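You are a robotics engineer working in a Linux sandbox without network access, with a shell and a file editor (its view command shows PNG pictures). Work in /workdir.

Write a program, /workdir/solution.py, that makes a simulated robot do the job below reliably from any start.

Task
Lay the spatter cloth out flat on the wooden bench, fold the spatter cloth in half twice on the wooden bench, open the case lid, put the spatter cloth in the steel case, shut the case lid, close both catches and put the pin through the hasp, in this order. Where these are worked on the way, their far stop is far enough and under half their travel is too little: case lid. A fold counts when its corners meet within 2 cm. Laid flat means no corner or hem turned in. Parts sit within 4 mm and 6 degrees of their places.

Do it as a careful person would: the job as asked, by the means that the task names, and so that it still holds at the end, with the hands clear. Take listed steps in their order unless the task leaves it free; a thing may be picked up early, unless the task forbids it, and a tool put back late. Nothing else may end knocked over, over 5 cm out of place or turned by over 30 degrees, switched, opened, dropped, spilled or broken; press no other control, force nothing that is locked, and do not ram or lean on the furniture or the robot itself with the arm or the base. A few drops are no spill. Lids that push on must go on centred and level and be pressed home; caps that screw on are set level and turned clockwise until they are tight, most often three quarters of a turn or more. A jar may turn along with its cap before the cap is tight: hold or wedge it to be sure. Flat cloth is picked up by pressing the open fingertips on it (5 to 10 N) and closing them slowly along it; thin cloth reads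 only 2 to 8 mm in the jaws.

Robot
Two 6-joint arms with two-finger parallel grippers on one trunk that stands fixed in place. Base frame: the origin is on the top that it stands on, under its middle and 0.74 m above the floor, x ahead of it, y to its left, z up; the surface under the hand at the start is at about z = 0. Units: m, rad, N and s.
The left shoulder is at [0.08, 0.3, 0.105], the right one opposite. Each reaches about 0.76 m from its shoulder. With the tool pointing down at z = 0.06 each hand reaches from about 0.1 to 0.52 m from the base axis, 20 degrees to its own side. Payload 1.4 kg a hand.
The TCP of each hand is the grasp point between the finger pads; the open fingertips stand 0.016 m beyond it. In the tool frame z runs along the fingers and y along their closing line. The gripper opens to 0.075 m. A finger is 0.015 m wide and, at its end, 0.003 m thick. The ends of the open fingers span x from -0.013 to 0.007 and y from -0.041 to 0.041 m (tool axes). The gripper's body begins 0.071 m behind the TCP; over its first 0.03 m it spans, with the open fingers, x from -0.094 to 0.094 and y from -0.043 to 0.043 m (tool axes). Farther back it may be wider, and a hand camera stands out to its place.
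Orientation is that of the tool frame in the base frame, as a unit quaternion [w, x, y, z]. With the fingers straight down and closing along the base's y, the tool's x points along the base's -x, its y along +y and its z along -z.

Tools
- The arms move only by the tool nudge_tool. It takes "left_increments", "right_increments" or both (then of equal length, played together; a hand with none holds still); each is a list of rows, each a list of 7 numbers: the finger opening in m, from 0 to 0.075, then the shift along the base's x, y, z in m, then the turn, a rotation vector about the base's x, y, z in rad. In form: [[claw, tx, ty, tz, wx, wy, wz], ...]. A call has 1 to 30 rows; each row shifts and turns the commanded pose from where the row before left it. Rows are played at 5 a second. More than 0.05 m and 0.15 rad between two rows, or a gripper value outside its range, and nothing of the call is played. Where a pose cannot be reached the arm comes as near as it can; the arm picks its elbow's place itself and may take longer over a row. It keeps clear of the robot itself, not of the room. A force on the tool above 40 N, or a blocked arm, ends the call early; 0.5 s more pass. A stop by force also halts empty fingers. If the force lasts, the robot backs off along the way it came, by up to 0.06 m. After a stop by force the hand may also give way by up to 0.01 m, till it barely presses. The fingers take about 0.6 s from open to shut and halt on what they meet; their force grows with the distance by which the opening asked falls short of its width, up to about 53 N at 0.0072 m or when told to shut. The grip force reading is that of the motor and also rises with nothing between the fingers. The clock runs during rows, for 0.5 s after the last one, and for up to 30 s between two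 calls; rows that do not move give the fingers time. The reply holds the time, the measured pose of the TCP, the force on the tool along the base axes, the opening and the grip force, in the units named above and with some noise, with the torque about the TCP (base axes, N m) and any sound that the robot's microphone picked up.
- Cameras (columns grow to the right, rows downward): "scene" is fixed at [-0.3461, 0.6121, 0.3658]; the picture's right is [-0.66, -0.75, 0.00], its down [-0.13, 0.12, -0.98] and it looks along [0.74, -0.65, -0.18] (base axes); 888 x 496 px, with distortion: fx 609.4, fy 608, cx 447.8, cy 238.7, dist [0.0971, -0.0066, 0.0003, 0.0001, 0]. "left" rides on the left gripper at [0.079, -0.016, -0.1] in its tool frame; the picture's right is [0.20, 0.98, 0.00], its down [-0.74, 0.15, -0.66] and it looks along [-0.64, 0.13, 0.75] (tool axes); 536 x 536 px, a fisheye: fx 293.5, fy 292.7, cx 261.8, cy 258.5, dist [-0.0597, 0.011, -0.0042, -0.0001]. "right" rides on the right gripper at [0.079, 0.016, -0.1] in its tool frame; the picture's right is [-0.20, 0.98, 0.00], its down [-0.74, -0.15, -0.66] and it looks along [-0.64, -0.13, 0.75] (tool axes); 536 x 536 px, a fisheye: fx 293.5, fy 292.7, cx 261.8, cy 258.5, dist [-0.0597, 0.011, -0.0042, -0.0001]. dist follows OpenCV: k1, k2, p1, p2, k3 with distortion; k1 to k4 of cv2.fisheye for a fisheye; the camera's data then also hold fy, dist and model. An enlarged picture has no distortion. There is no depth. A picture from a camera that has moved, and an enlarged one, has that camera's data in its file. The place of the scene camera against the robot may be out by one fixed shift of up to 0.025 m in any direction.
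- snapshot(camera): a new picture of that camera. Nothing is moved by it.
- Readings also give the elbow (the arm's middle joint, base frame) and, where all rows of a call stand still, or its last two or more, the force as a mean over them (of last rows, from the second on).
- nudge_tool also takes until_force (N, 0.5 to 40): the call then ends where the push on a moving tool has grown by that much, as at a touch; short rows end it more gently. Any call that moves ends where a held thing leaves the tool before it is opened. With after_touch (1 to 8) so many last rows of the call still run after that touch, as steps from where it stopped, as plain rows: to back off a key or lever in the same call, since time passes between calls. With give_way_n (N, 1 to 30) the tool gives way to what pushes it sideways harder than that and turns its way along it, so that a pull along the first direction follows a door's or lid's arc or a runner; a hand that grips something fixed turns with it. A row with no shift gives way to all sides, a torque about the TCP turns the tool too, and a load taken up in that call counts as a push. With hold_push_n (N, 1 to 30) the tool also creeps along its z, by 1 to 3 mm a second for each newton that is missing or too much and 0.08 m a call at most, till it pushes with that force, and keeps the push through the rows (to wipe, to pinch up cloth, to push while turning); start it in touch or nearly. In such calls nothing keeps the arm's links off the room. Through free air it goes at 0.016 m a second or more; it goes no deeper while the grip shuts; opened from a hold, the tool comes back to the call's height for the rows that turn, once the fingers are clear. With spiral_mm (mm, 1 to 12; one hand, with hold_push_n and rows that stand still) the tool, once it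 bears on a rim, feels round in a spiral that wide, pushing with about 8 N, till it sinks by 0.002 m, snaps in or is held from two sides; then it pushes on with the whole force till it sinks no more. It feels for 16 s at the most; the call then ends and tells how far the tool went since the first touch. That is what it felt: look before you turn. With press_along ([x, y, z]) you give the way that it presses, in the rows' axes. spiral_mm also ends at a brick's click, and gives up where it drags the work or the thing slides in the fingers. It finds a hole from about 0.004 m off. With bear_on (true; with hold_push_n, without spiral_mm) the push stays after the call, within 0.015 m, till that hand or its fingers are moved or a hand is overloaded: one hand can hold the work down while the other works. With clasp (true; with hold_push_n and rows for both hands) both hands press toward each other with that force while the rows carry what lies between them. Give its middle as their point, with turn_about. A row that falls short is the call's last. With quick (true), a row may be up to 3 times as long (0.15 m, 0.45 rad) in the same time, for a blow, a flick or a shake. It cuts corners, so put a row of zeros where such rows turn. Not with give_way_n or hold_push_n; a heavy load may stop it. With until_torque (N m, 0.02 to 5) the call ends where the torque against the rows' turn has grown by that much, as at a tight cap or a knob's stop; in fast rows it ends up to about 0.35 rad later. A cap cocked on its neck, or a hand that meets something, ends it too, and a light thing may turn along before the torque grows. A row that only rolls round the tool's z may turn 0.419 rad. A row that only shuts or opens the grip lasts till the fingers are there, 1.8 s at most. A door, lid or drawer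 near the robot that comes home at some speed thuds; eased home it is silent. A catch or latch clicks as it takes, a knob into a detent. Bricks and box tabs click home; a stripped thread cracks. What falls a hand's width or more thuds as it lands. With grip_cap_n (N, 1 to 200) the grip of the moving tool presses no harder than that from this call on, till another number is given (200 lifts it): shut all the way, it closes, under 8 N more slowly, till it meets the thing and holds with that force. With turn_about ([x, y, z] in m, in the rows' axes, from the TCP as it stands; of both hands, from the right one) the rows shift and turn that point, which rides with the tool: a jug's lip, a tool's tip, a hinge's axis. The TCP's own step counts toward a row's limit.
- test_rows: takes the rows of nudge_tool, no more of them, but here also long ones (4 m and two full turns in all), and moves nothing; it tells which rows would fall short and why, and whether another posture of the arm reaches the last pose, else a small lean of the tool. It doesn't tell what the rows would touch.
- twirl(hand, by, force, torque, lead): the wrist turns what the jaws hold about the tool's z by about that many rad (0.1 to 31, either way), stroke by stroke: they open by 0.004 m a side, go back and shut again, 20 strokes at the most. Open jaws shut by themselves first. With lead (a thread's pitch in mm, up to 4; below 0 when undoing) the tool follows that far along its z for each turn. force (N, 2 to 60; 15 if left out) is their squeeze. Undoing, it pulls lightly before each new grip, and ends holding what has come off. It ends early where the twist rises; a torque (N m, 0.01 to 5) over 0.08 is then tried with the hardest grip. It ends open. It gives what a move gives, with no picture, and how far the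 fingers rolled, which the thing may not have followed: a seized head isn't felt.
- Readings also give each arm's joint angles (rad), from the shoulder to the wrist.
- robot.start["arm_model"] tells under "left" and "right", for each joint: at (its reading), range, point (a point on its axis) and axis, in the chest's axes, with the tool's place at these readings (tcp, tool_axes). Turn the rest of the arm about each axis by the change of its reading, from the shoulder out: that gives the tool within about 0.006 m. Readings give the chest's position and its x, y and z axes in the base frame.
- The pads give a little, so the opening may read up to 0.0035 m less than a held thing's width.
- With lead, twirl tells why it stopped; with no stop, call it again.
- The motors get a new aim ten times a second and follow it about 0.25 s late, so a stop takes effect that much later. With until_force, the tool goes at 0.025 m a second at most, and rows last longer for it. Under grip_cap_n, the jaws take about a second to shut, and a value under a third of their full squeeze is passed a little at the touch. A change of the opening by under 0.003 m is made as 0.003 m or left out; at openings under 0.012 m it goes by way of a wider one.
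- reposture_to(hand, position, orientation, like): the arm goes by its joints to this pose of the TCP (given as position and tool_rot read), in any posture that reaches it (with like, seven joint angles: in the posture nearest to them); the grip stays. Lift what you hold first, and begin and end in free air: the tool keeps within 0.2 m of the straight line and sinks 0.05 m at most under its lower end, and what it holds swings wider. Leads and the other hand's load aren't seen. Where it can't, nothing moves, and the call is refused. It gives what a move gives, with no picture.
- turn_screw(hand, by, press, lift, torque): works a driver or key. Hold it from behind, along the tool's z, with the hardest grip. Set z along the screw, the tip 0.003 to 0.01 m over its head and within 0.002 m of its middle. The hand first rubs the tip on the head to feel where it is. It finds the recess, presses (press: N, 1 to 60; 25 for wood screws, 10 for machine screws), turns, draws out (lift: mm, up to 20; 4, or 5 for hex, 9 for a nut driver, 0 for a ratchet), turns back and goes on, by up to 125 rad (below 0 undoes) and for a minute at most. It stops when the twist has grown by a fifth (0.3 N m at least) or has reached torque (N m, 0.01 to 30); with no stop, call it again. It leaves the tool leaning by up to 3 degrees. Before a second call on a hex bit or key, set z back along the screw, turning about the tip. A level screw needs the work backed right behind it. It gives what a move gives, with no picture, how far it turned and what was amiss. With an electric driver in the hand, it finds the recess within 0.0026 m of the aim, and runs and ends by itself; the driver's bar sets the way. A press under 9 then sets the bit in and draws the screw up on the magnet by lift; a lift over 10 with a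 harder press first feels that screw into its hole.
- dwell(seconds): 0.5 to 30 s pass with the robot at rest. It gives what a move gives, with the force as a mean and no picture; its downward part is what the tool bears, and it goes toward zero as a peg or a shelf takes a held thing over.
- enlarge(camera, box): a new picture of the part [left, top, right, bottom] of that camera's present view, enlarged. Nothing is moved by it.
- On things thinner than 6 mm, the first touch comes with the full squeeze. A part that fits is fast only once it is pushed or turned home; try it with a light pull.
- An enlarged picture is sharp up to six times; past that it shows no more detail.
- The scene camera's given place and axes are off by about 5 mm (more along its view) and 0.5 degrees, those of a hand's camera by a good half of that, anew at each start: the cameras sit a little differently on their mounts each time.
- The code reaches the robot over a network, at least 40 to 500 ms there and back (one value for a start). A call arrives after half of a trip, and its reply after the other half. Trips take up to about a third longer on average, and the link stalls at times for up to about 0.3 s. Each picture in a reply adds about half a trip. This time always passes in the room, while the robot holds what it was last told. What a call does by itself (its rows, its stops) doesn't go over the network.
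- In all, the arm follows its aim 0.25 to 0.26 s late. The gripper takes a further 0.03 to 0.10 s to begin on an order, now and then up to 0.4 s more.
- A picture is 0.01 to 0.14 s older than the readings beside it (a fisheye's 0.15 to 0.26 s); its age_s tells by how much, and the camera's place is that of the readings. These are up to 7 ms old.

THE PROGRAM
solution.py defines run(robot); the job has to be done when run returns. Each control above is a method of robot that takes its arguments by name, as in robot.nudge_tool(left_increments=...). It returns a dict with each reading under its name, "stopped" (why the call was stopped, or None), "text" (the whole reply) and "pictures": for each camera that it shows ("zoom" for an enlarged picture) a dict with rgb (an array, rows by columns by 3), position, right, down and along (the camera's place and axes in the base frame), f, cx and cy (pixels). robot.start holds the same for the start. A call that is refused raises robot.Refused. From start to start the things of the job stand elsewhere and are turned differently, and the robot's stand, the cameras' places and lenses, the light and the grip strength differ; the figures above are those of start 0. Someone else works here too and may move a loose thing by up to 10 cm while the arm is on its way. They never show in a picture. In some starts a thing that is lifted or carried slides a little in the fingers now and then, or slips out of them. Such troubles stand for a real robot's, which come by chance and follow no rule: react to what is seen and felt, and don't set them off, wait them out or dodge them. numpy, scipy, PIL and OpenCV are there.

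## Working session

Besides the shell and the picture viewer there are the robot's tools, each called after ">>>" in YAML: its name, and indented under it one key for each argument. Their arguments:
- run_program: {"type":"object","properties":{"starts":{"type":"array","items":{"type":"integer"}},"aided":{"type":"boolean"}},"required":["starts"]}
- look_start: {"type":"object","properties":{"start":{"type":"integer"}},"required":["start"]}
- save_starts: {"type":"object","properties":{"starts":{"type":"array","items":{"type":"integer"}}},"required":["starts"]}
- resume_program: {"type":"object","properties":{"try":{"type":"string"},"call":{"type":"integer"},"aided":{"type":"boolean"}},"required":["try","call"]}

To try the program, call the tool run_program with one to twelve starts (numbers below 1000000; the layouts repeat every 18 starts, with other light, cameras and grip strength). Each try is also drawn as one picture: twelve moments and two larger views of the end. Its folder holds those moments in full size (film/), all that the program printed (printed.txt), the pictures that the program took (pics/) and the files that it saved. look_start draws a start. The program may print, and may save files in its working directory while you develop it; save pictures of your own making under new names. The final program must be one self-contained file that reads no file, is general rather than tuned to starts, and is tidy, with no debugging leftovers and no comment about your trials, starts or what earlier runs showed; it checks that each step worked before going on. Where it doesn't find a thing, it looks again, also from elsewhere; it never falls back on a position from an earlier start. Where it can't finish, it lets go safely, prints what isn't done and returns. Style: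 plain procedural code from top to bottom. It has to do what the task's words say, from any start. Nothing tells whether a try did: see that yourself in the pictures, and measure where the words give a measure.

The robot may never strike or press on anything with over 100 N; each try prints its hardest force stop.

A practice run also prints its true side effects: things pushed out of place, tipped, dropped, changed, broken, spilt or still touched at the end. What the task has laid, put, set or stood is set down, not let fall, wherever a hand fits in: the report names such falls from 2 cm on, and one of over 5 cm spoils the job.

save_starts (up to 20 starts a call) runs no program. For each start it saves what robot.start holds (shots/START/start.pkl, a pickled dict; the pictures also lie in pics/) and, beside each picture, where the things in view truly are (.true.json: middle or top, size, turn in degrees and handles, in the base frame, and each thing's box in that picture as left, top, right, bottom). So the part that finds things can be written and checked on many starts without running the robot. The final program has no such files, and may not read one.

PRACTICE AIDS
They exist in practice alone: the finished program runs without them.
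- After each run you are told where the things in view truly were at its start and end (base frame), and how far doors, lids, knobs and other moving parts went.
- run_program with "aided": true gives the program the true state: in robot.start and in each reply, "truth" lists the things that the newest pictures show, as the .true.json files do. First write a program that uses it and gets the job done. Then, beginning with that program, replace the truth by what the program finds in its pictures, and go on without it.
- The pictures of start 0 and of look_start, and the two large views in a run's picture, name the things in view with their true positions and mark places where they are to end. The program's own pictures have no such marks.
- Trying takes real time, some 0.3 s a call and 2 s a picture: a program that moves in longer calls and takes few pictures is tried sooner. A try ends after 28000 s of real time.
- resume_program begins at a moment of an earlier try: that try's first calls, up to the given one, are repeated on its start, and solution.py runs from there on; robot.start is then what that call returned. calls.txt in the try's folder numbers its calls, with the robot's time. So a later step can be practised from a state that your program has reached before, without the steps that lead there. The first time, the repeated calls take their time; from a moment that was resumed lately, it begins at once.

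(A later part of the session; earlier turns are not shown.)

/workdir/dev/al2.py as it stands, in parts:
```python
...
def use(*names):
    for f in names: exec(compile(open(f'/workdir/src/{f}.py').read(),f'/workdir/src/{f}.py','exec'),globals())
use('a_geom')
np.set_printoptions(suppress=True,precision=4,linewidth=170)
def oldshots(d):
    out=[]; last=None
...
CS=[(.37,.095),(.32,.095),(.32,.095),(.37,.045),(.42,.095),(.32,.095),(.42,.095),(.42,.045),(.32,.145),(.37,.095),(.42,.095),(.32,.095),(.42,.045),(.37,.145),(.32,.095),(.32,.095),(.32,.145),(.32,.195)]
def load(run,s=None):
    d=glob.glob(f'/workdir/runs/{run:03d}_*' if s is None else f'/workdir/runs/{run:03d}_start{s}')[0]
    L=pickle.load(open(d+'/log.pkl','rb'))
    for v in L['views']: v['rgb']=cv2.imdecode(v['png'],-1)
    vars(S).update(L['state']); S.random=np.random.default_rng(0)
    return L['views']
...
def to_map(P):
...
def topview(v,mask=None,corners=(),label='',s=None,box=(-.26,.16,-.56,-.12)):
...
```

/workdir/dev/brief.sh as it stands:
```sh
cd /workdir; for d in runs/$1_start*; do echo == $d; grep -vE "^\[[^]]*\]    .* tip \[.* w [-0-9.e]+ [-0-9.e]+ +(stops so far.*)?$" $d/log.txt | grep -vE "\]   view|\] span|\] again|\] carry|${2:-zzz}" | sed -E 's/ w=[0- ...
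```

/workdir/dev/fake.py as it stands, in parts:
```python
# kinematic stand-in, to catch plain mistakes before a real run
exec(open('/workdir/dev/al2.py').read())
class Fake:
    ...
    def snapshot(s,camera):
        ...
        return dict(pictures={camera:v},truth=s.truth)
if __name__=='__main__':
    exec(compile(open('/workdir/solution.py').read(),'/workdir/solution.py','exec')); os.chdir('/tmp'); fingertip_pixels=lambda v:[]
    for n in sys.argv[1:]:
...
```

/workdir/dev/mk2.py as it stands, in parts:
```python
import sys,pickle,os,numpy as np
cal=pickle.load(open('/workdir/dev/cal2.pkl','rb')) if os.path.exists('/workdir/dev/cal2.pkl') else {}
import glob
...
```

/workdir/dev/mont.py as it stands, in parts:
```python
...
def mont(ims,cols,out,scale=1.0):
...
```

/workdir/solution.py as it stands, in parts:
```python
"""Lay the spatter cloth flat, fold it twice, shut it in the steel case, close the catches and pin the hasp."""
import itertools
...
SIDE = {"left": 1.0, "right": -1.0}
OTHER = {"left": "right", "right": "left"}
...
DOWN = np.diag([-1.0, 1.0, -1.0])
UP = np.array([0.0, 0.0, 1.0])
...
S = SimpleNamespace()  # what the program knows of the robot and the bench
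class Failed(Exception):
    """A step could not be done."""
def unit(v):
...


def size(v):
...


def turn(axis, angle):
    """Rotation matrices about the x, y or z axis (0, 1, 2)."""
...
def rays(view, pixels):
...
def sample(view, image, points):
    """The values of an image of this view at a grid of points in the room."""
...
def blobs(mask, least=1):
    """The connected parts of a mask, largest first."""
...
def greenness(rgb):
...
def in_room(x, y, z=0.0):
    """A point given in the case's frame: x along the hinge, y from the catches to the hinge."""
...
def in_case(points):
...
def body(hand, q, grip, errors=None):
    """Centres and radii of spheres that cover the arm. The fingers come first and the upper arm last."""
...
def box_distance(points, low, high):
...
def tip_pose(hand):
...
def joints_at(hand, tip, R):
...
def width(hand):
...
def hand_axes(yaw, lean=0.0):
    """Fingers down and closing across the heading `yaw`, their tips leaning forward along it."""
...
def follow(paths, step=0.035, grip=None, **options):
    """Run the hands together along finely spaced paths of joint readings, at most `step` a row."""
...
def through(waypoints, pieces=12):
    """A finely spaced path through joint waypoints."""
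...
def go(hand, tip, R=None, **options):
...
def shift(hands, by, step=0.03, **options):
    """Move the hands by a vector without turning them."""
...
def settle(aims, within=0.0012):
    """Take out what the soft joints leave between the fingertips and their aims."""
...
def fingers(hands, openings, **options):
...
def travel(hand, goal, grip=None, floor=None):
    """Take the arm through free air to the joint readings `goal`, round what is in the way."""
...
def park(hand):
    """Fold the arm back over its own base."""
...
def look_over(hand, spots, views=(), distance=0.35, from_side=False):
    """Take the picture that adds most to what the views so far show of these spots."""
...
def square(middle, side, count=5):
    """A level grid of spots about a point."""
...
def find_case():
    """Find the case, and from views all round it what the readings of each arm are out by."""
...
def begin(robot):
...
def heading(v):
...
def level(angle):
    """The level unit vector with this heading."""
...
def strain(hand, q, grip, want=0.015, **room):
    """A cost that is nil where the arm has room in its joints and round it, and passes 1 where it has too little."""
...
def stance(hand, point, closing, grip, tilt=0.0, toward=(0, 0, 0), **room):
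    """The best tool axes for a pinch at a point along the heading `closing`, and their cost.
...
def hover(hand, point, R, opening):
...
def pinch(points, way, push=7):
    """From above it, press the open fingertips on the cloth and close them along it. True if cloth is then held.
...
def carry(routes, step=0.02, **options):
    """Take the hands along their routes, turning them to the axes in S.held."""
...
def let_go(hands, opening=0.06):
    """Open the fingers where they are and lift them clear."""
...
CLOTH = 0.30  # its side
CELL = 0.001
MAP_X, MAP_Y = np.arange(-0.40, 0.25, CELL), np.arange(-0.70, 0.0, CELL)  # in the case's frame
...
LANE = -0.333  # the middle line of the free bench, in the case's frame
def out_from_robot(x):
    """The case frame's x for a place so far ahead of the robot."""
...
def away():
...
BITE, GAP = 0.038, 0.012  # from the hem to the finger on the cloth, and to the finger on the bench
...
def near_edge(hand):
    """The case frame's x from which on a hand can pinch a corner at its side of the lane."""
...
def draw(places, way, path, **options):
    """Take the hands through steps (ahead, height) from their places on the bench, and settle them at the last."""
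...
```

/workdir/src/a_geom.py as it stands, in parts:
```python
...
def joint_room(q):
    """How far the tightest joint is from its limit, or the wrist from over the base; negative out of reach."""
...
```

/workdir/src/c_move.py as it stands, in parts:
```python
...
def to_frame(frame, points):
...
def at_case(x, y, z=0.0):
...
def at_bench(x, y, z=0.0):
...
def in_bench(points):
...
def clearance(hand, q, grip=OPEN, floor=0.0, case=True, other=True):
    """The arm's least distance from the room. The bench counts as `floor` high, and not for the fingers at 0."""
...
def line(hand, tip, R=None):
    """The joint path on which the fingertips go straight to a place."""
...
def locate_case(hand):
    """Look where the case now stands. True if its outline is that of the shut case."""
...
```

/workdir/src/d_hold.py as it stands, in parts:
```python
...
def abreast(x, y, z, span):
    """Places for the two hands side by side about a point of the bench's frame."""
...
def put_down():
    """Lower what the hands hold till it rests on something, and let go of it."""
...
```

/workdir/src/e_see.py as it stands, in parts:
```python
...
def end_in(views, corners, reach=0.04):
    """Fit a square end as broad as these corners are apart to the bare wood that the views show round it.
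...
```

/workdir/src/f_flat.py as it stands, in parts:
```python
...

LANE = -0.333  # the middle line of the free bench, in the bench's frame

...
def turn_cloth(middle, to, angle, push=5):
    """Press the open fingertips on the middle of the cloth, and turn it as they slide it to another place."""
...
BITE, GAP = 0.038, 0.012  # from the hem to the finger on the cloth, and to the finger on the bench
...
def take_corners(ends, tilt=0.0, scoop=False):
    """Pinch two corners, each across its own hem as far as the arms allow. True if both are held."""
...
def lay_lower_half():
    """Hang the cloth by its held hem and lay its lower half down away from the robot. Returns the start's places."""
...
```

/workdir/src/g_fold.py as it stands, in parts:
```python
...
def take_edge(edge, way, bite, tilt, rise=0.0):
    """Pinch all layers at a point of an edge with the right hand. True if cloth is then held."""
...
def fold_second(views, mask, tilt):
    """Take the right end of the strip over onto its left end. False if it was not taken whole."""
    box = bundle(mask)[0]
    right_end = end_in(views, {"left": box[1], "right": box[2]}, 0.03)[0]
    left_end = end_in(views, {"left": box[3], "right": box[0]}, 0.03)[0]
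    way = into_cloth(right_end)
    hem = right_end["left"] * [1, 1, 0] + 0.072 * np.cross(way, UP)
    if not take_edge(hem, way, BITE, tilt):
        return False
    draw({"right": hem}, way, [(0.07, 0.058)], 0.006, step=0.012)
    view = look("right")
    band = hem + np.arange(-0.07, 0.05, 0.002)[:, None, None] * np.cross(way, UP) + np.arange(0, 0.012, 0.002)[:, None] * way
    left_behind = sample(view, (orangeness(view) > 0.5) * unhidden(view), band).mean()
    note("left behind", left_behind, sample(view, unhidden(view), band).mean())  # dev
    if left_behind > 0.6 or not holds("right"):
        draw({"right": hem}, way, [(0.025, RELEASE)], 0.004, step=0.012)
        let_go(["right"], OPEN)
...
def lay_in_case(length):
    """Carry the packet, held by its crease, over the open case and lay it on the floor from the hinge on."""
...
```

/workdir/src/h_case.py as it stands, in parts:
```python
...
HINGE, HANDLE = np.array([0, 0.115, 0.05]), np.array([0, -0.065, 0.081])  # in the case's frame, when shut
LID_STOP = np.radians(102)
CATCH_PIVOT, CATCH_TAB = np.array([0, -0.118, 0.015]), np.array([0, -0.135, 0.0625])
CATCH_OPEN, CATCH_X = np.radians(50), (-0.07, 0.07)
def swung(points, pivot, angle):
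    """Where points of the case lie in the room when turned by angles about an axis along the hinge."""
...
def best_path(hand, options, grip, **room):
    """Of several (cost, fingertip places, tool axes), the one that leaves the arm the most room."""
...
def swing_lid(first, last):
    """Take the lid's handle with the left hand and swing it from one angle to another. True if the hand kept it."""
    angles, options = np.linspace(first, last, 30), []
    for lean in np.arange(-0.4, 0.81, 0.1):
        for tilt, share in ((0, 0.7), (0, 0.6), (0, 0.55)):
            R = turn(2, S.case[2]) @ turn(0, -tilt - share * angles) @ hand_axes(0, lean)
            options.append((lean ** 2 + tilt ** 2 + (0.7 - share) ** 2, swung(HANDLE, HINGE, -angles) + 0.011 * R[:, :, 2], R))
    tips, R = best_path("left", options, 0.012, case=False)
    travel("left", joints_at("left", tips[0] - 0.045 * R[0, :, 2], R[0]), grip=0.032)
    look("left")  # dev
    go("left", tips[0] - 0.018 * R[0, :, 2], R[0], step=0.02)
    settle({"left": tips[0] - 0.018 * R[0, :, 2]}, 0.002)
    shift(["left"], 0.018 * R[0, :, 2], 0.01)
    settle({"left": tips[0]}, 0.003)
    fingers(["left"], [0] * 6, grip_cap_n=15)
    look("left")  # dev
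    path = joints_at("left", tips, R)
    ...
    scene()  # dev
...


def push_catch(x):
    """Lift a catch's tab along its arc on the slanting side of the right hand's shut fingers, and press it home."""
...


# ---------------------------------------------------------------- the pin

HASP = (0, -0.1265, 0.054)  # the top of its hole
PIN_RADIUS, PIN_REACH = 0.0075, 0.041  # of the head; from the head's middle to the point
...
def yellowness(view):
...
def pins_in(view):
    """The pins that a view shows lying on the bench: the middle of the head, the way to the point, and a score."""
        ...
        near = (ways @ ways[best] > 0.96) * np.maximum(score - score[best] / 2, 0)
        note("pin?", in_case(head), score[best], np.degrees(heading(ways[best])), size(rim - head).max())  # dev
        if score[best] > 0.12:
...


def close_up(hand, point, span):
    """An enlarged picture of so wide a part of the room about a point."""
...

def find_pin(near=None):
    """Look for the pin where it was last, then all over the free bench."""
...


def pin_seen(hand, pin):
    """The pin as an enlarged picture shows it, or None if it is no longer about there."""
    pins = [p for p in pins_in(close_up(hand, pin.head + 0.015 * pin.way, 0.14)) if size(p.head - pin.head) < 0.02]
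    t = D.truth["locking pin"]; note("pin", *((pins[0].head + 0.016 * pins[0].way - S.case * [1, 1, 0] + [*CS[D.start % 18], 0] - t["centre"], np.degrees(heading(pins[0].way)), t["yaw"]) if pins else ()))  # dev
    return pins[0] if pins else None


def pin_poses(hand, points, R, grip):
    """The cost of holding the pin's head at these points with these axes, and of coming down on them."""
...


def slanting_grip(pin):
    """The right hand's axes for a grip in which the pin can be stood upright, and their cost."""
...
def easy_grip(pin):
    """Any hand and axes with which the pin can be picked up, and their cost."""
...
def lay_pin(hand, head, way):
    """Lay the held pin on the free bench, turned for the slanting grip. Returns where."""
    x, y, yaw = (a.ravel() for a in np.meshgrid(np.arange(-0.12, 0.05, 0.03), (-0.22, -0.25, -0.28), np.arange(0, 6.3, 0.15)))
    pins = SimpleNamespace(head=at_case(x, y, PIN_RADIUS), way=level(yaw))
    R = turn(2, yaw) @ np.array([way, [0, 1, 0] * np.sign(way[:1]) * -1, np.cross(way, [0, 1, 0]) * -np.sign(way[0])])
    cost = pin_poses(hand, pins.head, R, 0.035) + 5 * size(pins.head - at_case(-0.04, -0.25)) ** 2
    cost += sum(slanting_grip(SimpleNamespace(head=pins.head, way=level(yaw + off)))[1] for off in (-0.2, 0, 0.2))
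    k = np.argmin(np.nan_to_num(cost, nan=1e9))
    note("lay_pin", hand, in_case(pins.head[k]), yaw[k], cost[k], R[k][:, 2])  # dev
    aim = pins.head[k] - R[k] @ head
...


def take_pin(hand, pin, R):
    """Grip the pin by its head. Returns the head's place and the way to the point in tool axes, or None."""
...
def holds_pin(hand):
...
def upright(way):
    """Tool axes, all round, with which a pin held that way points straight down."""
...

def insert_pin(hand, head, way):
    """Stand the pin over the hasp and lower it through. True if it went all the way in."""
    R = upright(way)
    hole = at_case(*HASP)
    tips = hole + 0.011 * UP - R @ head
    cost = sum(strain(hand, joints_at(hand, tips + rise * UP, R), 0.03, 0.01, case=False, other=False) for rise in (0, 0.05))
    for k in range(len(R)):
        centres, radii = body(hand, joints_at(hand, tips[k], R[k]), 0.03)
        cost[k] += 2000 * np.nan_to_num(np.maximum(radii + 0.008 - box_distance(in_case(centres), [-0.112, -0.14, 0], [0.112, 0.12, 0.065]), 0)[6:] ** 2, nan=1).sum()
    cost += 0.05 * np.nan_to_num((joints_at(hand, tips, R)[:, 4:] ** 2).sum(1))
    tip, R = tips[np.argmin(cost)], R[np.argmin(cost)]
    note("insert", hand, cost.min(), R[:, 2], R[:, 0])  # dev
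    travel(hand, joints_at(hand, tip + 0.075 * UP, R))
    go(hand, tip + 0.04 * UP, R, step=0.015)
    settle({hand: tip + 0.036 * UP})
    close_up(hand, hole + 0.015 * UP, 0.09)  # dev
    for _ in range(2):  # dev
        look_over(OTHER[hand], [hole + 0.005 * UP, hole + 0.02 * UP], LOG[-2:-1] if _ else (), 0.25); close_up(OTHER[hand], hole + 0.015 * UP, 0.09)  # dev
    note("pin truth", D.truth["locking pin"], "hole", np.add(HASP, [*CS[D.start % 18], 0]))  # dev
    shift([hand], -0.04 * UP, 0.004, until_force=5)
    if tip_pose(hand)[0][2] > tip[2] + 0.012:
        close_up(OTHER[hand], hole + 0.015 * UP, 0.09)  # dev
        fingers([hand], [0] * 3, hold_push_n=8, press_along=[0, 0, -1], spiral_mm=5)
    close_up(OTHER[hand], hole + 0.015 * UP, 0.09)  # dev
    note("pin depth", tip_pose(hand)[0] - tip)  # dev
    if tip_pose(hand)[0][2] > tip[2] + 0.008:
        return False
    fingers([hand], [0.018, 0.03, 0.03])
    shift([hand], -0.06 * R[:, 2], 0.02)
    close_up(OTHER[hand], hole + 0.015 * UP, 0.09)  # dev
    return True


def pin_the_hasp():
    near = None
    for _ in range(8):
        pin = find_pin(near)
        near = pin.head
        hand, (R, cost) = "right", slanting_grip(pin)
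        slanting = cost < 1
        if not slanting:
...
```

```bash
cd /workdir; python3 - <<'E'
def sub(f,pairs):
    s=open(f).read()
    for a,b in pairs:
        assert a in s,(f,a)
        s=s.replace(a,b)
    open(f,'w').write(s)
s=open('src/h_case.py').read()
a=s.index('def push_catch'); b=s.index('# ---------------------------------------------------------------- the pin')
s=s[:a]+'''def open_lid():
    for _ in range(3):
        if not locate_case("right"):
            break
        park("right")
        swing_lid(0, LID_STOP + 0.02)
        if lid_is_up():
            S.lid_open = True
            return
    raise Failed("the lid is not open")


def lid_is_up():
    """True if the green of the lid stands high behind the hinge."""
    S.lid_open, was_open = True, S.lid_open
    park("left")
    x, y = np.meshgrid(np.linspace(-0.08, 0.08, 5), np.linspace(-0.1, -0.03, 4))
    spots = swung(np.stack([x, y, 0 * x + 0.05], -1), HINGE, -LID_STOP)
    view = look_over("right", spots, distance=0.45, from_side=True)
    S.lid_open = was_open
    green = sample(view, greenness(view["rgb"]), spots)
    note("lid up?", np.mean(green > 0.1), D.truth["case lid"]["now"])  # dev
    return np.mean(green > 0.1) > 0.6


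def shut_lid():
    for _ in range(3):
        park("right")
        swing_lid(LID_STOP, -0.03)
        if not lid_is_up():
            S.lid_open = False
            if locate_case("right"):
                return
            break
    raise Failed("the lid is not shut")


def clicked():
    return "click" in S.reply["text"]


def push_catch(x):
    """Lift a catch's tab along its arc on the slanting side of the right hand's shut fingers. True if it clicks home."""
    angles, options, inward = np.linspace(CATCH_OPEN + 0.2, 0.1, 20), [], level(S.case[2] + np.pi / 2)
    tabs = swung(CATCH_TAB + [x, 0, 0], CATCH_PIVOT, angles)
    for slant, roll, bearing in itertools.product((0.7, 0.8, 0.9), np.arange(4) * np.pi / 2, (-0.2, 0, 0.2)):
        R = turn(2, heading(inward) + bearing) @ turn(1, -slant) @ turn(2, roll) @ DOWN
        face = unit(np.cross(R[:, 2], -level(S.case[2])))
        thick = np.interp(face @ R[:, 0], [-1, 0, 1], [0.016, 0.006, 0.008])
        options.append(((slant - 0.8) ** 2 + bearing ** 2, tabs + 0.011 * R[:, 2] - thick * face, np.array([R] * len(tabs))))
    tips, R = best_path("right", options, 0, case=False)
    ready = tips[0] - 0.04 * inward + 0.015 * UP
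    travel("right", joints_at("right", ready + 0.04 * UP, R[0]), grip=0, floor=0.02)
    go("right", ready, R[0], step=0.02)
    go("right", tips[0], R[0], step=0.015)
    settle({"right": tips[0]}, 0.002)
    stopped = follow({"right": joints_at("right", tips, R)}, 0.006)
    for _ in range(8):
        if clicked() or stopped or -(S.reply["right_force"] @ inward) > 15:
            break
        stopped = shift(["right"], 0.004 * inward)
    home = clicked()
    shift(["right"], -0.05 * R[0, :, 2] - 0.02 * inward)
    scene(); note("catch", home, [(k, t["now"]) for k, t in D.truth.items() if "catch" in k])  # dev
    return home or clicked()


def close_catches():
    for x in CATCH_X:
        if not (push_catch(x) or locate_case("right") and push_catch(x)):
            raise Failed("a catch did not click")


'''+s[b:]
a=s.index('def find_pin'); b=s.index('def pin_seen')
s=s[:a]+'''def find_pin():
    """Look for the pin where it was last, then all over the free bench."""
    places = [(0.15, 0.13, "left"), (0.17, -0.05, "left"), (0.3, -0.15, "right"), (0.3, -0.35, "right"), (0.3, 0.25, "left")]
    if S.pin is not None:
        places.insert(0, (*S.pin[:2], "left" if in_bench(S.pin)[1] > -0.16 else "right"))
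    for x, y, hand in 2 * places:
        park(OTHER[hand])
        pins = [pin for pin in pins_in(look_over(hand, square([x, y, 0], 0.2), distance=0.3)) if in_bench(pin.head)[1] < FIXTURE_Y]
        if pins:
            pin = pin_seen(hand, pins[0]) or pins[0]
            S.pin = pin.head
            return pin
    raise Failed("the pin was not found")


'''+s[b:]
a=s.index('def pin_poses')
s=s[:a]+'''def clear_lane():
    """If the pin lies where the cloth is to be spread, take it by its shank and lay it beside the case."""
    for _ in range(3):
        pin = find_pin()
        if in_bench([pin.head, pin.head + PIN_REACH * pin.way])[:, 1].min() > LANE + CLOTH / 2 + 0.018:
            return
        point, across = (pin.head + 0.028 * pin.way) * [1, 1, 0], heading(pin.way) + np.pi / 2
        options = {hand: stance(hand, point, across, 0.025, other=False) for hand in SIDE}
        hand = min(SIDE, key=lambda h: options[h][1])
        note("clear", hand, options["left"][1], options["right"][1])  # dev
        park(OTHER[hand])
        hover(hand, point, options[hand][0], 0.025)
        if pinch({hand: point}, push=3):
            S.pin = at_bench(max(-0.19, out_from_robot(0.15)), -0.09)
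            carry({hand: [point + 0.11 * UP, S.pin + 0.11 * UP, S.pin + 0.02 * UP]})
            draw({hand: S.pin}, away(), [(0, 0.006)], step=0.008)
        let_go([hand], 0.03)


'''+s[a:]
a=s.index('def insert_pin')
s=s[:a]+'''def insert_pin(hand, head, way):
    """Stand the pin over the hasp and lower it through. True if it went all the way in."""
    R = upright(way)
    hole = at_case(*HASP)
    tips = hole + 0.011 * UP - R @ head
    q = joints_at(hand, tips, R)
    centres, radii = body(hand, q, 0.03)
    close = radii + 0.008 - box_distance(to_frame(S.case, centres), [-0.112, -0.14, 0], [0.112, 0.12, 0.065])
    cost = sum(strain(hand, joints_at(hand, tips + rise * UP, R), 0.03, 0.01, case=False, other=False) for rise in (0, 0.05))
    cost += np.nan_to_num(2000 * (np.maximum(close[:, 6:], 0) ** 2).sum(1) + 0.05 * (q[:, 4:] ** 2).sum(1), nan=1e6)
    tip, R = tips[np.argmin(cost)], R[np.argmin(cost)]
    note("insert", hand, cost.min(), R[:, 2], R[:, 0])  # dev
    travel(hand, joints_at(hand, tip + 0.075 * UP, R))
    go(hand, tip + 0.04 * UP, R, step=0.015)
    settle({hand: tip + 0.036 * UP})
    if not holds_pin(hand):
        return False
    close_up(hand, hole + 0.015 * UP, 0.09)  # dev
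    for _ in range(2):  # dev
        look_over(OTHER[hand], [hole + 0.005 * UP, hole + 0.02 * UP], LOG[-2:-1] if _ else (), 0.25, True); close_up(OTHER[hand], hole + 0.015 * UP, 0.09)  # dev
    note("pin truth", in_truth(D.truth["locking pin"]["centre"]) - hole, D.truth["locking pin"].get("tilt"), D.truth["steel case"]["centre"])  # dev
    shift([hand], -0.04 * UP, 0.004, until_force=5)
    if tip_pose(hand)[0][2] > tip[2] + 0.012:
        fingers([hand], [0] * 3, hold_push_n=8, press_along=[0, 0, -1], spiral_mm=5)
    note("pin depth", tip_pose(hand)[0] - tip)  # dev
    if tip_pose(hand)[0][2] > tip[2] + 0.008:
        shift([hand], 0.05 * UP, 0.01)
        return False
    fingers([hand], [0.018, 0.03, 0.03])
    shift([hand], -0.06 * R[:, 2], 0.02)
    return True


def pin_sits():
    """True if a view from the side shows the pin's head on the hasp."""
    head = at_case(*HASP) + 0.009 * UP
    park("left")
    look_over("right", [head], distance=0.22, from_side=True)
    view = close_up("right", head, 0.09)
    for part in blobs(yellowness(view) > 0.55, 200)[:3]:
        miss = size(np.cross(rays(view, np.argwhere(part).mean(0)[::-1]), head - view["eye"]))
        note("pin sits", miss, in_truth(D.truth["locking pin"]["centre"]) - at_case(*HASP), D.truth["locking pin"].get("tilt"))  # dev
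        if miss < 0.006:
            return True
    return False


def pin_the_hasp():
    for _ in range(8):
        pin = find_pin()
        hand, (R, cost) = "right", slanting_grip(pin)
        slanting = cost < 1
        if slanting:
            locate_case(hand)
        else:
            hand, R, cost = easy_grip(pin)
        note("pin grip", hand, slanting, cost, in_bench(pin.head))  # dev
        park(OTHER[hand])
        held = take_pin(hand, pin, R)
        if held and slanting and insert_pin(hand, *held):
            if pin_sits():
                return
        elif held and holds_pin(hand):
            S.pin = lay_pin(hand, *held)
    raise Failed("the pin is not through the hasp")
'''
s=s.replace('in_case(head)','in_bench(head)').replace('in_case(pins.head[k])','in_bench(pins.head[k])')
s=s.replace('head=at_case(x, y, PIN_RADIUS)','head=at_bench(x, y, PIN_RADIUS)').replace('at_case(-0.04, -0.25)','at_bench(-0.04, -0.25)')
s=s.replace('''pins[0].head + 0.016 * pins[0].way - S.case * [1, 1, 0] + [*CS[D.start % 18], 0] - t["centre"]''','''pins[0].head + 0.016 * pins[0].way - in_truth(t["centre"])''')
open('src/h_case.py','w').write(s)
sub('src/h_case.py',[('''    for lean in np.arange(-0.4, 0.81, 0.1):
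        for tilt, share in ((0, 0.7), (0, 0.6), (0, 0.55)):
            R = turn(2, S.case[2]) @ turn(0, -tilt - share * angles) @ hand_axes(0, lean)
            options.append((lean ** 2 + tilt ** 2 + (0.7 - share) ** 2, swung(HANDLE, HINGE, -angles) + 0.011 * R[:, :, 2], R))
''','''    for x, lean, share in itertools.product((0, 0.02), np.arange(-0.5, 0.81, 0.1), (0.7, 0.6, 0.5)):
        R = turn(2, S.case[2]) @ turn(0, -share * angles) @ hand_axes(0, lean)
        options.append((5 * x + lean ** 2 + (0.7 - share) ** 2, swung(HANDLE + [x, 0, 0], HINGE, -angles) + 0.011 * R[:, :, 2], R))
''')])
E
cat > src/z_main.py <<'E'


# ---------------------------------------------------------------- the job

def get_ready():
    find_case()
    S.near = {hand: near_edge(hand) for hand in SIDE}
    clear_lane()


def run(robot):
    begin(robot)
    steps = [(get_ready, "find the things"), (fold_twice, "lay the cloth flat and fold it twice"),
             (open_lid, "open the lid"), (stow, "put the cloth in the case"), (shut_lid, "shut the lid"),
             (close_catches, "close the catches"), (pin_the_hasp, "put the pin through the hasp")]
    try:
        while steps:
            steps[0][0]()
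            steps.pop(0)
        for hand in SIDE:
            park(hand)
        print("Done.")
    except (Failed, robot.Refused) as why:
        print(f"Stopped: {why}. Not done: {', '.join(name for _, name in steps) or 'nothing'}.")
        put_down()
E
cat > src/dev.py <<'E'


import pickle, time, traceback, collections
LOG = []; TXT = []; D = SimpleNamespace(calls=0, t0=time.time(), truth={}, start=None, case0=None)
def fmt(x):
    if isinstance(x, (np.ndarray, list, tuple)):
        try: return str(np.round(np.array(x, float), 4).tolist()).replace(' ', '')
        except Exception: return str(x)
    return f'{x:.4g}' if isinstance(x, (float, np.floating)) else str(x)
def note(*a):
    TXT.append(f'[{D.calls} t={S.reply["clock"]:.0f} w={time.time()-D.t0:.0f}] ' + ' '.join(map(fmt, a)))
def keep_view(view):
    v = dict(view); v['png'] = cv2.imencode('.jpg', v.pop('rgb'), [cv2.IMWRITE_JPEG_QUALITY, 97, cv2.IMWRITE_JPEG_SAMPLING_FACTOR, cv2.IMWRITE_JPEG_SAMPLING_FACTOR_444])[1]; v['call'] = D.calls; v['truth'] = dict(D.truth); v['case'] = S.case
    v['where'] = [f.name for f in traceback.extract_stack()[-7:-2] if f.name[0] != '<']; v['errors'] = S.errors[view['hand']] if view.get('hand') in SIDE else None
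    LOG.append(v)
    t = D.truth['spatter cloth']
    note('  view', len(LOG) - 1, view.get('hand'), '/'.join(v['where'][-3:]), in_bench(true_corners()).round(3), t['lies_open'], t['top_z'])
BLANK = dict(now=-1, centre=[0, 0, 0], yaw=0, own_corners=np.zeros((4, 3)), lies_open=-1, top_z=-1)
def take_truth(r):
    D.truth.update({t['name']: t for t in (r.get('truth') or [])[::-1]})
    if D.case0 is None and D.truth['steel case'] is not BLANK: D.case0 = np.array(D.truth['steel case']['centre']) * [1, 1, 0]
class Proxy:
    def __init__(self, robot):
        self.r = robot; self.start = robot.start; self.Refused = robot.Refused
        D.truth = {k: BLANK for k in ('spatter cloth', 'steel case', 'case lid', 'locking pin')}; take_truth(robot.start)
    def __getattr__(self, name):
        def call(**kw):
            if S.reply['clock'] > LIMIT and not getattr(D, 'over', 0): D.over = 1; raise RuntimeError('time')
            r = getattr(self.r, name)(**kw); D.calls += 1; take_truth(r)
            if 'left_position' in r:
                S.reply = r
                where = '/'.join(f.name for f in traceback.extract_stack()[-6:-1] if f.name not in ('play', 'follow', 'run', 'main', '<module>'))
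                extra = [l for l in r['text'].split('\n') if l and not l.startswith(('left', 'right', 'chest', 'clock'))]
                for h in SIDE:
                    if h + '_increments' in kw or kw.get('hand') == h or name == 'dwell':
                        note('   ', where, h[0], len(kw.get(h + '_increments', [])), 'tip', in_bench(tip_pose(h)[0]), 'F', r[h + '_force'], 'w', r[h + '_grip_width'], r[h + '_grip_force'], r['stopped'] or '', *extra)
            return r
        return call
def dump():
    pickle.dump(dict(views=LOG, state={k: v for k, v in vars(S).items() if k not in ('robot', 'reply', 'random')}, start=D.start, case0=D.case0), open('log.pkl', 'wb'))
    open('log.txt', 'w').write('\n'.join(TXT) + '\n')
def scene(tag=''):
    v = dict(S.robot.snapshot(camera='scene')['pictures']['scene']); keep_view(v)
main, LIMIT = run, 1500
def run(robot):
    robot = Proxy(robot)
    try: main(robot)
    except Exception:
        TXT.append(traceback.format_exc()); print(traceback.format_exc()[-200:])
    finally: dump()
def in_truth(p):
    return at_bench(*(np.array(p, float) - (0 if D.case0 is None else D.case0)).T)
def true_corners():
    return in_truth(D.truth['spatter cloth']['own_corners'])
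def state(tag):
    T=D.truth['spatter cloth']; c=in_bench(true_corners())
    note('STATE',tag,T['lies_open'],T['top_z'],c.round(3),'pairs mm',[round(1000*size(c[i]-c[j])) for i,j in ((0,1),(3,2),(0,3),(1,2),(0,2),(1,3))]); LOG[-1]['tag']=str(tag)
def truth_of(p):
    d=size((true_corners()-p)[:,:2]); return f'c{d.argmin()}:{1000*d.min():.0f}'
def dev_resume(robot):
    begin(robot); vars(S).update(pickle.loads(SAVED)['state']); D.case0=pickle.loads(SAVED)['case0']; S.lid_open=False
    robot.start=dict(robot.start,pictures={h:robot.snapshot(camera=h)['pictures'][h] for h in SIDE})
    S.grip={h:(width(h) if width(h)>.01 else 0) for h in SIDE}
E
cat > dev/mk.py <<'E'
# mk.py [experiment [RUN START]] : dev build ; mk.py final : the plain program
import sys,pickle,glob,re
src=''.join(open(f).read() for f in sorted(glob.glob('/workdir/src/[a-z]_*.py')))
if sys.argv[1:]==['final']:
    src=''.join(l for l in src.splitlines(True) if not l.rstrip().endswith('# dev'))
else:
    src+=open('/workdir/src/dev.py').read()
    if len(sys.argv)>1: src+=open(f'/workdir/src/{sys.argv[1]}.py').read()
    if len(sys.argv)>3:
        L=pickle.load(open(f'/workdir/runs/{int(sys.argv[2]):03d}_start{sys.argv[3]}/log.pkl','rb'))
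        src+=f"\nSAVED={pickle.dumps(dict(state=L['state'],case0=L['case0']))!r}\n"
open('/workdir/solution.py','w').write(src)
E
python3 - <<'E'
s=open('/workdir/dev/al2.py').read()
s=s.replace("""'exec'),globals())
""","""'exec'),globals())
    if 'c_move' in names: globals().update(in_room=at_bench,in_case=in_bench)
def note(*a): pass
""",1).replace("vars(S).update(L['state']);","vars(S).update(L['state']); S.bench=L['state'].get('bench',S.case); S.case0=L.get('case0');")
open('/workdir/dev/al2.py','w').write(s)
E
python3 dev/mk.py; python3 -m pyflakes solution.py 2>&1 | head
cat > /tmp/g.py <<'E'
exec(open('/workdir/dev/fake.py').read().split("if __name__")[0])
exec(compile(open('/workdir/solution.py').read(),'/workdir/solution.py','exec')); os.chdir('/tmp')
import re
cal=pickle.load(open('/workdir/dev/cal2.pkl','rb'))
for n in map(int,sys.argv[2:]):
    TXT.clear(); f=Fake(n); f.truth.append(dict(name='steel case',centre=[*CS[n],0],yaw=0)); D.case0=None; robot=Proxy(f); begin(robot); D.start=n
    S.case=S.bench=np.array([*CS[n],0.]); S.errors={h:np.array(cal[n if n in cal else 0][h]) for h in SIDE}
    for h in SIDE: park(h)
    S.near={h:near_edge(h) for h in SIDE}
    t=time.time()
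    try: exec(open(sys.argv[1]).read())
    except Exception: traceback.print_exc()
    print(n,'sim',round(f.t),'cpu',round(time.time()-t))
    for l in TXT:
        if '    ' not in l[:32] and not re.search('view|span|pinched|corner_near|bottom|STATE|pin\\?',l): print(re.sub(r'^\[[^]]*\]','',l)[:150])
E
cat > /tmp/t1.py <<'E'
D.start=0
swing_lid(0,LID_STOP+.02); park('left'); D.start=1
note('near',S.near['left']+S.bench[0],S.near['right']+S.bench[0])
for x in CATCH_X: push_catch(x)
E
python3 /tmp/g.py /tmp/t1.py 17 16 7 3 2>&1 | cut -c1-150
```

```text
python3.13: No module named pyflakes
Traceback (most recent call last):
  File "/tmp/g.py", line 11, in <module>
    try: exec(open(sys.argv[1]).read())
         ~~~~^^^^^^^^^^^^^^^^^^^^^^^^^^
  File "<string>", line 2, in <module>
  File "/workdir/solution.py", line 1553, in swing_lid
    tips, R = best_path("left", options, 0.012, case=False)
              ~~~~~~~~~^^^^^^^^^^^^^^^^^^^^^^^^^^^^^^^^^^^^
  File "/workdir/solution.py", line 1543, in best_path
    raise Failed("a place is out of reach")
Failed: a place is out of reach
17 sim 4 cpu 0
 best_path left 20.22 [0.7174,0.0,-0.6967] [-0.6967,0.0,-0.7174]
16 sim 58 cpu 3
 best_path left 0.8207 [0.7174,0.0,-0.6967] [-0.6967,0.0,-0.7174]
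 lid True [0.0,-0.0,0.0] 0
 near 0.15 0.17
 best_path right 0.03069 [0.0,0.7174,-0.6967] [-1.0,0.0,0.0]
 catch False []
 best_path right 0.05187 [0.0,0.6442,-0.7648] [-0.0,-0.7648,-0.6442]
 catch False []
7 sim 60 cpu 3
 best_path left 0.205 [0.3894,0.0,-0.9211] [-0.9211,0.0,-0.3894]
 lid True [0.0002,0.0004,0.0001] 0
 near 0.15 0.15
 best_path right 0.0212 [0.0,0.7174,-0.6967] [-1.0,0.0,0.0]
 catch False []
 best_path right 0.0835 [0.0,0.6442,-0.7648] [-0.0,-0.7648,-0.6442]
 catch False []
3 sim 59 cpu 3
 best_path left 0.2071 [0.3894,0.0,-0.9211] [-0.9211,0.0,-0.3894]
 lid True [-0.0001,-0.0001,-0.0] 0
 near 0.17 0.15
 best_path right 0.02356 [0.0,0.7174,-0.6967] [-1.0,0.0,0.0]
 catch False []
 best_path right 0.08056 [0.0,0.6442,-0.7648] [-0.0,-0.7648,-0.6442]
 catch False []
```

```bash
cd /workdir; cat > /tmp/t1.py <<'E'
angles=np.linspace(0,LID_STOP+.02,12); res=[]
for hand in SIDE:
  for x,lean,share,tilt,skew,flip in itertools.product((0,.025),np.arange(-.2,1.11,.13),(.7,.55,.4),(-.3,0,.3),(-.2,0,.2),(0,np.pi)):
    R=turn(2,S.case[2])@turn(0,-tilt-share*angles)@hand_axes(skew,lean)@turn(2,flip)
    tips=swung(HANDLE+[x,0,0],HINGE,-angles)+.011*R[:,:,2]
    q=joints_at(hand,np.r_[tips,tips-.045*R[:,:,2]],np.r_[R,R])
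    if joint_room(q).min()<0: continue
    c=strain(hand,q,.012,case=False)
    res.append((c.max(),hand,x,lean,share,tilt,skew,flip,c.argmax(),joint_room(q).min(),clearance(hand,q,.012,case=False).min()))
res.sort(key=lambda r:r[0])
for r in res[:3]+[r for r in res if r[5]==0 and r[6]==0][:4]+[r for r in res if r[3]<.81][:4]+[r for r in res if r[1]=='right'][:3]: print(*[fmt(x) for x in r])
E
python3 /tmp/g.py /tmp/t1.py 17 2>&1 | cut -c1-150
```

```text
0 left 0 0.71 0.4 -0.3 0.2 0 0 0.1955 0.07476
0 left 0 0.84 0.55 -0.3 0.2 0 0 0.1793 0.05791
0 left 0 0.84 0.4 -0.3 0 0 0 0.2401 0.06581
0 left 0 0.97 0.4 0 0 0 0 0.1756 0.05334
0 left 0.025 0.84 0.4 0 0 0 0 0.1843 0.07048
0 left 0.025 0.97 0.55 0 0 0 0 0.2104 0.05278
0 left 0.025 0.97 0.4 0 0 0 0 0.3035 0.05278
0 left 0 0.71 0.4 -0.3 0.2 0 0 0.1955 0.07476
0 left 0.025 0.71 0.4 -0.3 0 0 0 0.2017 0.08194
0 left 0.025 0.71 0.4 -0.3 0.2 0 0 0.2645 0.07419
0.03261 left 0.025 0.71 0.55 -0.3 0.2 0 23 0.1218 0.07419
17 sim 4 cpu 1
```

```bash
cd /workdir; python3 - <<'E'
s=open('src/h_case.py').read()
s=s.replace("np.arange(-0.5, 0.81, 0.1), (0.7, 0.6, 0.5)","np.arange(-0.4, 1.01, 0.1), (0.7, 0.6, 0.5)")
open('src/h_case.py','w').write(s)
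E
python3 dev/mk.py; cat > /tmp/t1.py <<'E'
D.start=0
swing_lid(0,LID_STOP+.02); park('left'); D.start=1
S.lid_open=True
note('lidview',lid_is_up())
# fold 1
start=min(out_from_robot(0.27), LEAFLET_X - 0.19)
ends={h:dict(point=at_bench(max(S.near['right'],-.2),LANE+SIDE[h]*.15),inward=level(np.array(-SIDE[h]*np.pi/4))) for h in SIDE}
is_bare=lambda *a:False; corner_near=lambda *a:None
S.lid_open=False
take_corners(ends); lay_lower_half(); draw(abreast(start,LANE,0,.255),away(),[(.06,.05),(.033,.029)]); let_go(SIDE); park('left')
take_edge(at_bench(start+.072,LANE-.152),level(np.array(np.pi/2)),BITE,.09)
draw({'right':at_bench(start+.072,LANE-.152)},level(np.array(np.pi/2)),[(.07,.058),(.11,.09),(.155,.105),(.2,.085),(.23,.056),(.253,.029)]); let_go(['right'])
S.lid_open=True
take_edge(at_bench(start+.079,LANE-.025),level(np.array(np.pi/2)),.045,.14,.003); lay_in_case(.158)
TXT[:]=[t for t in TXT if ' carry ' not in t or float(t.split('room ')[1].split()[0])<.1 or float(t.split('clear ')[1].split()[0])<.01 ]+[t for t in TXT if ' carry ' in t][-1:]
E
python3 /tmp/g.py /tmp/t1.py 17 16 7 3 4 1 13 2>&1 | cut -c1-150
```

```text
17 sim 134 cpu 17
 best_path left 1.08 [0.7833,0.0,-0.6216] [-0.6216,0.0,-0.7833]
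 lid True [-0.0002,-0.0003,0.0001] 0
 lid up? 0 0
 take 1.822 1 0 0
 carry right room 0.1256 clear 0.008746 jump 0.163 z [0.66,0.24,-0.71] y [-0.75,0.3,-0.59]
 take_edge 0.000295 [0.0,0.0899,-0.996]
 take_edge 0.004303 [0.0,0.1395,-0.9902]
 carry right room 0.1498 clear 0.01878 jump 0.05091 z [-0.01,0.46,-0.89] y [-0.06,0.88,0.46]
16 sim 129 cpu 19
 best_path left 0.8207 [0.7174,0.0,-0.6967] [-0.6967,0.0,-0.7174]
 lid True [0.0,-0.0,0.0] 0
 lid up? 0 0
 take 0.4718 1 0 0
 take_edge 0.0006257 [0.0,0.0899,-0.996]
 take_edge 0.002178 [0.0,0.1395,-0.9902]
 carry right room 0.1477 clear 0.01741 jump 0.06601 z [-0.05,0.37,-0.93] y [0.01,0.93,0.37]
7 sim 129 cpu 19
 best_path left 0.205 [0.3894,0.0,-0.9211] [-0.9211,0.0,-0.3894]
 lid True [0.0002,0.0004,0.0001] 0
 lid up? 0 0
 take 0.09228 1 0 0
 take_edge 2.478 [-0.2678,-0.0385,-0.9627]
 take_edge 0.0008341 [0.0,0.1395,-0.9902]
 carry right room 0.1439 clear 0.01684 jump 0.05733 z [0.01,0.43,-0.9] y [-0.04,0.9,0.43]
3 sim 130 cpu 19
 best_path left 0.2071 [0.3894,0.0,-0.9211] [-0.9211,0.0,-0.3894]
 lid True [-0.0001,-0.0001,-0.0] 0
 lid up? 0 0
 take 0.107 1 0 0
 take_edge 1.258 [-0.1867,0.0204,-0.9822]
 take_edge 0.000916 [0.0,0.1395,-0.9902]
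 carry right room 0.1568 clear 0.017 jump 0.06602 z [-0.04,0.42,-0.91] y [0.02,0.91,0.42]
4 sim 128 cpu 21
 best_path left 0.2973 [0.4794,0.0,-0.8776] [-0.8776,0.0,-0.4794]
 lid True [0.0005,0.0001,0.0001] 0
 lid up? 0 0
 take 0.04418 1 0 0
 take_edge 2.542 [-0.2242,-0.017,-0.9744]
 take_edge 0.001047 [0.0,0.1395,-0.9902]
 carry right room 0.1475 clear 0.01683 jump 0.06235 z [0.01,0.43,-0.9] y [0.0,0.9,0.43]
1 sim 131 cpu 21
 best_path left 0.5319 [0.5646,0.0,-0.8253] [-0.8253,0.0,-0.5646]
 lid True [-0.0,0.0,0.0] 0
 lid up? 0 0
 take 0.05071 1 0 0
 take_edge 0.002529 [0.0,0.0899,-0.996]
 take_edge 0.0007601 [0.0,0.1395,-0.9902]
 carry right room 0.155 clear 0.01778 jump 0.07159 z [-0.03,0.41,-0.91] y [-0.01,0.91,0.41]
13 sim 131 cpu 21
 best_path left 0.5436 [0.6442,0.0,-0.7648] [-0.7648,0.0,-0.6442]
 lid True [0.0005,0.0004,0.0002] 0
 lid up? 0 0
 take 0.1234 1 0 0
 take_edge 0.9717 [-0.1919,0.0369,-0.9807]
 take_edge 0.00168 [0.0,0.1395,-0.9902]
 carry right room 0.1483 clear 0.01754 jump 0.0478 z [-0.05,0.44,-0.9] y [-0.07,0.9,0.44]
```

```bash
cd /workdir; python3 - <<'E'
def sub(f,pairs):
    s=open(f).read()
    for a,b in pairs:
        assert a in s,(f,a)
        s=s.replace(a,b)
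    open(f,'w').write(s)
sub('src/f_flat.py',[('LANE = -0.333','LANE = -0.33')])
sub('src/g_fold.py',[('''    if not take_edge(hem, way, BITE, tilt):
''','''    x, y, _ = in_bench(hem)
    if x < TRAY_X + 0.015 and y < TRAY_Y + GAP + 0.005:
        start = (box[0] + box[3]) * [0.5, 0.5, 0] - 0.07 * way
        turn_cloth(start, start + (TRAY_Y + GAP + 0.015 - y) * way, 0)
        return False
    if not take_edge(hem, way, BITE, tilt):
''')])
E
cat > /tmp/e.py <<'E'
exec(open('/workdir/dev/al2.py').read()); use('b_calib','c_move','d_hold','e_see')
for s in (0,1,2,3,4,7,8,9,10,12,13,17):
    V=load(21,s)
    ix=[i for i,v in enumerate(V) if v['where'][-2:]==['fold_over','corners_again'] and v['where'][0]=='fold_once']
    if len(ix)<4: continue
    vs=[V[i] for i in ix[2:4]]; T=in_room(*(np.array(vs[1]['truth']['spatter cloth']['own_corners'])-[*CS[s],0]).T)
    T=T[np.argsort(T[:,2])[:2]]; T=T[np.argsort(-T[:,1])]
    c={h:in_room(.27-S.case[0],-.333+SIDE[h]*.1515,.001) for h in SIDE}; t=time.time()
    e,m=end_in(vs,c,.05); print(s,round(m,4),(e['left']-T[0])[:2]*1000,(e['right']-T[1])[:2]*1000,round(size(T[0]-T[1]),3),round(time.time()-t,2))
E
python3 /tmp/e.py; python3 dev/mk.py; cat > /tmp/t1.py <<'E'
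f.truth[0]['own_corners']=np.array(f.truth[0]['own_corners'])
D.start=0; f.pin=(at_bench(-.047,-.165,.0075),level(np.array(-2.0)))
clear_lane(); note(in_bench(f.pin[0]))
note(locate_case('right'))
try: pin_the_hasp()
except Failed as e: print(e)
TXT[:]=TXT[:150]
E
python3 /tmp/g.py /tmp/t1.py 9 2>&1 | cut -c1-150 | head -30
```

```text
0 0.0003 [-2.6094 -4.3954] [-6.8297 -2.7215] 0.304 0.5
1 0.0009 [-20.7722   1.1898] [-19.8648 -17.0691] 0.284 0.54
2 0.0025 [30.2204 18.218 ] [-3.879  -5.8505] 0.277 0.53
7 0.0004 [-3.7726  5.4164] [-6.7977  7.4388] 0.305 0.52
9 1e-04 [-3.8102 -4.3572] [-13.8574  -7.3386] 0.3 0.53
10 0.0039 [-18.5233   4.2145] [-7.7803 -5.2037] 0.295 0.56
12 0.0003 [-24.0432  -3.9042] [ 8.0731 -6.6673] 0.301 0.56
17 1e-04 [ 0.927  -2.0987] [ 0.76   -1.5528] 0.304 0.56
the pin was not found
9 sim 267 cpu 53
 pin [0.3169,-0.084,0.0075] -112.4 0
 clear right 1.576 0.3428
 carry right room 0.7593 clear 0.01504 jump 0.1274 z [0.16,0.49,-0.85] y [-0.91,0.41,0.06]
 carry right room 0.7454 clear 0.03151 jump 0.02224 z [0.17,0.51,-0.84] y [-0.91,0.41,0.07]
 carry right room 0.7454 clear 0.03151 jump 0.05381 z [0.19,0.55,-0.81] y [-0.91,0.41,0.07]
 pin [0.316,-0.0847,0.0075] -114.1 0
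 clear right 1.595 0.3351
 carry right room 0.7708 clear 0.01552 jump 0.1272 z [0.18,0.49,-0.85] y [-0.9,0.44,0.06]
 carry right room 0.7409 clear 0.0321 jump 0.02975 z [0.19,0.51,-0.84] y [-0.9,0.44,0.06]
 carry right room 0.7409 clear 0.0321 jump 0.05313 z [0.2,0.55,-0.81] y [-0.9,0.43,0.07]
 pin [0.3164,-0.0844,0.0075] -113.8 0
 clear right 1.598 0.3478
 carry right room 0.727 clear 0.01661 jump 0.1286 z [0.19,0.53,-0.83] y [-0.9,0.43,0.07]
 carry right room 0.6908 clear 0.03351 jump 0.02905 z [0.2,0.54,-0.81] y [-0.9,0.43,0.07]
 carry right room 0.6908 clear 0.03351 jump 0.05164 z [0.21,0.58,-0.78] y [-0.9,0.43,0.07]
 [-0.047,-0.165,0.0075]
 locate [-0.0,-0.0,-0.0001] [0.0005,0.0007,0.001] 332 [0.37,0.095,0.0] 0
 True
 pin [0.3161,-0.0845,0.0075] -114.8 0
 pin grip right False 28.06 [-0.0472,-0.165,0.0075]
 pin [0.3163,-0.0844,0.0075] -114.3 0
 lay_pin right [-0.12,-0.28,0.0075] 5.25 0.2179 [-0.1513,0.2538,-0.9553]
 pin [0.248,-0.2016,0.0075] -94.83 0
 pin grip right False 0.02203 [-0.1206,-0.2807,0.0075]
 pin [0.2481,-0.2015,0.0075] -93.78 0
 lay_pin right [-0.12,-0.28,0.0075] 5.25 0.2262 [-0.0,0.0,-1.0]
 pin [0.258,-0.1989,0.0075] -59.73 0
 locate [0.0,-0.0,0.0002] [0.0004,0.0006,0.0009] 305 [0.37,0.095,0.0] 0
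```

```bash
cd /workdir; cat > /tmp/e.py <<'E'
exec(open('/workdir/dev/al2.py').read()); use('b_calib','c_move','d_hold','e_see')
ims=[]
for s in (1,2,9,10,12):
    V=load(21,s)
    ix=[i for i,v in enumerate(V) if v['where'][-2:]==['fold_over','corners_again'] and v['where'][0]=='fold_once']
    vs=[V[i] for i in ix[2:4]]
    c={h:in_room(.27-S.case[0],-.333+SIDE[h]*.1515,.001) for h in SIDE}
    e,m=end_in(vs,c,.05); x=.27-S.case[0]
    for v in [V[i] for i in ix[:4]]:
        box=(x-.07,x+.13,-.54,-.12)
        im=topview(v,label=f"s{s} {v['hand']}",s=s,box=box)
        a=((np.array(box[:2])-MAP_X[0])/CELL).round().astype(int); b=((np.array(box[2:])-MAP_Y[0])/CELL).round().astype(int)
        px=lambda P:tuple((np.array([b[1]-1,a[1]-1])-to_map(P)).round().astype(int))
        cv2.line(im,px(e['left']),px(e['right']),(0,255,0),1); ims.append(im[:199,:419])
mont(ims,4,'/workdir/dev/a.png',1.1)
E
python3 /tmp/e.py
```

```text
(no output)
```

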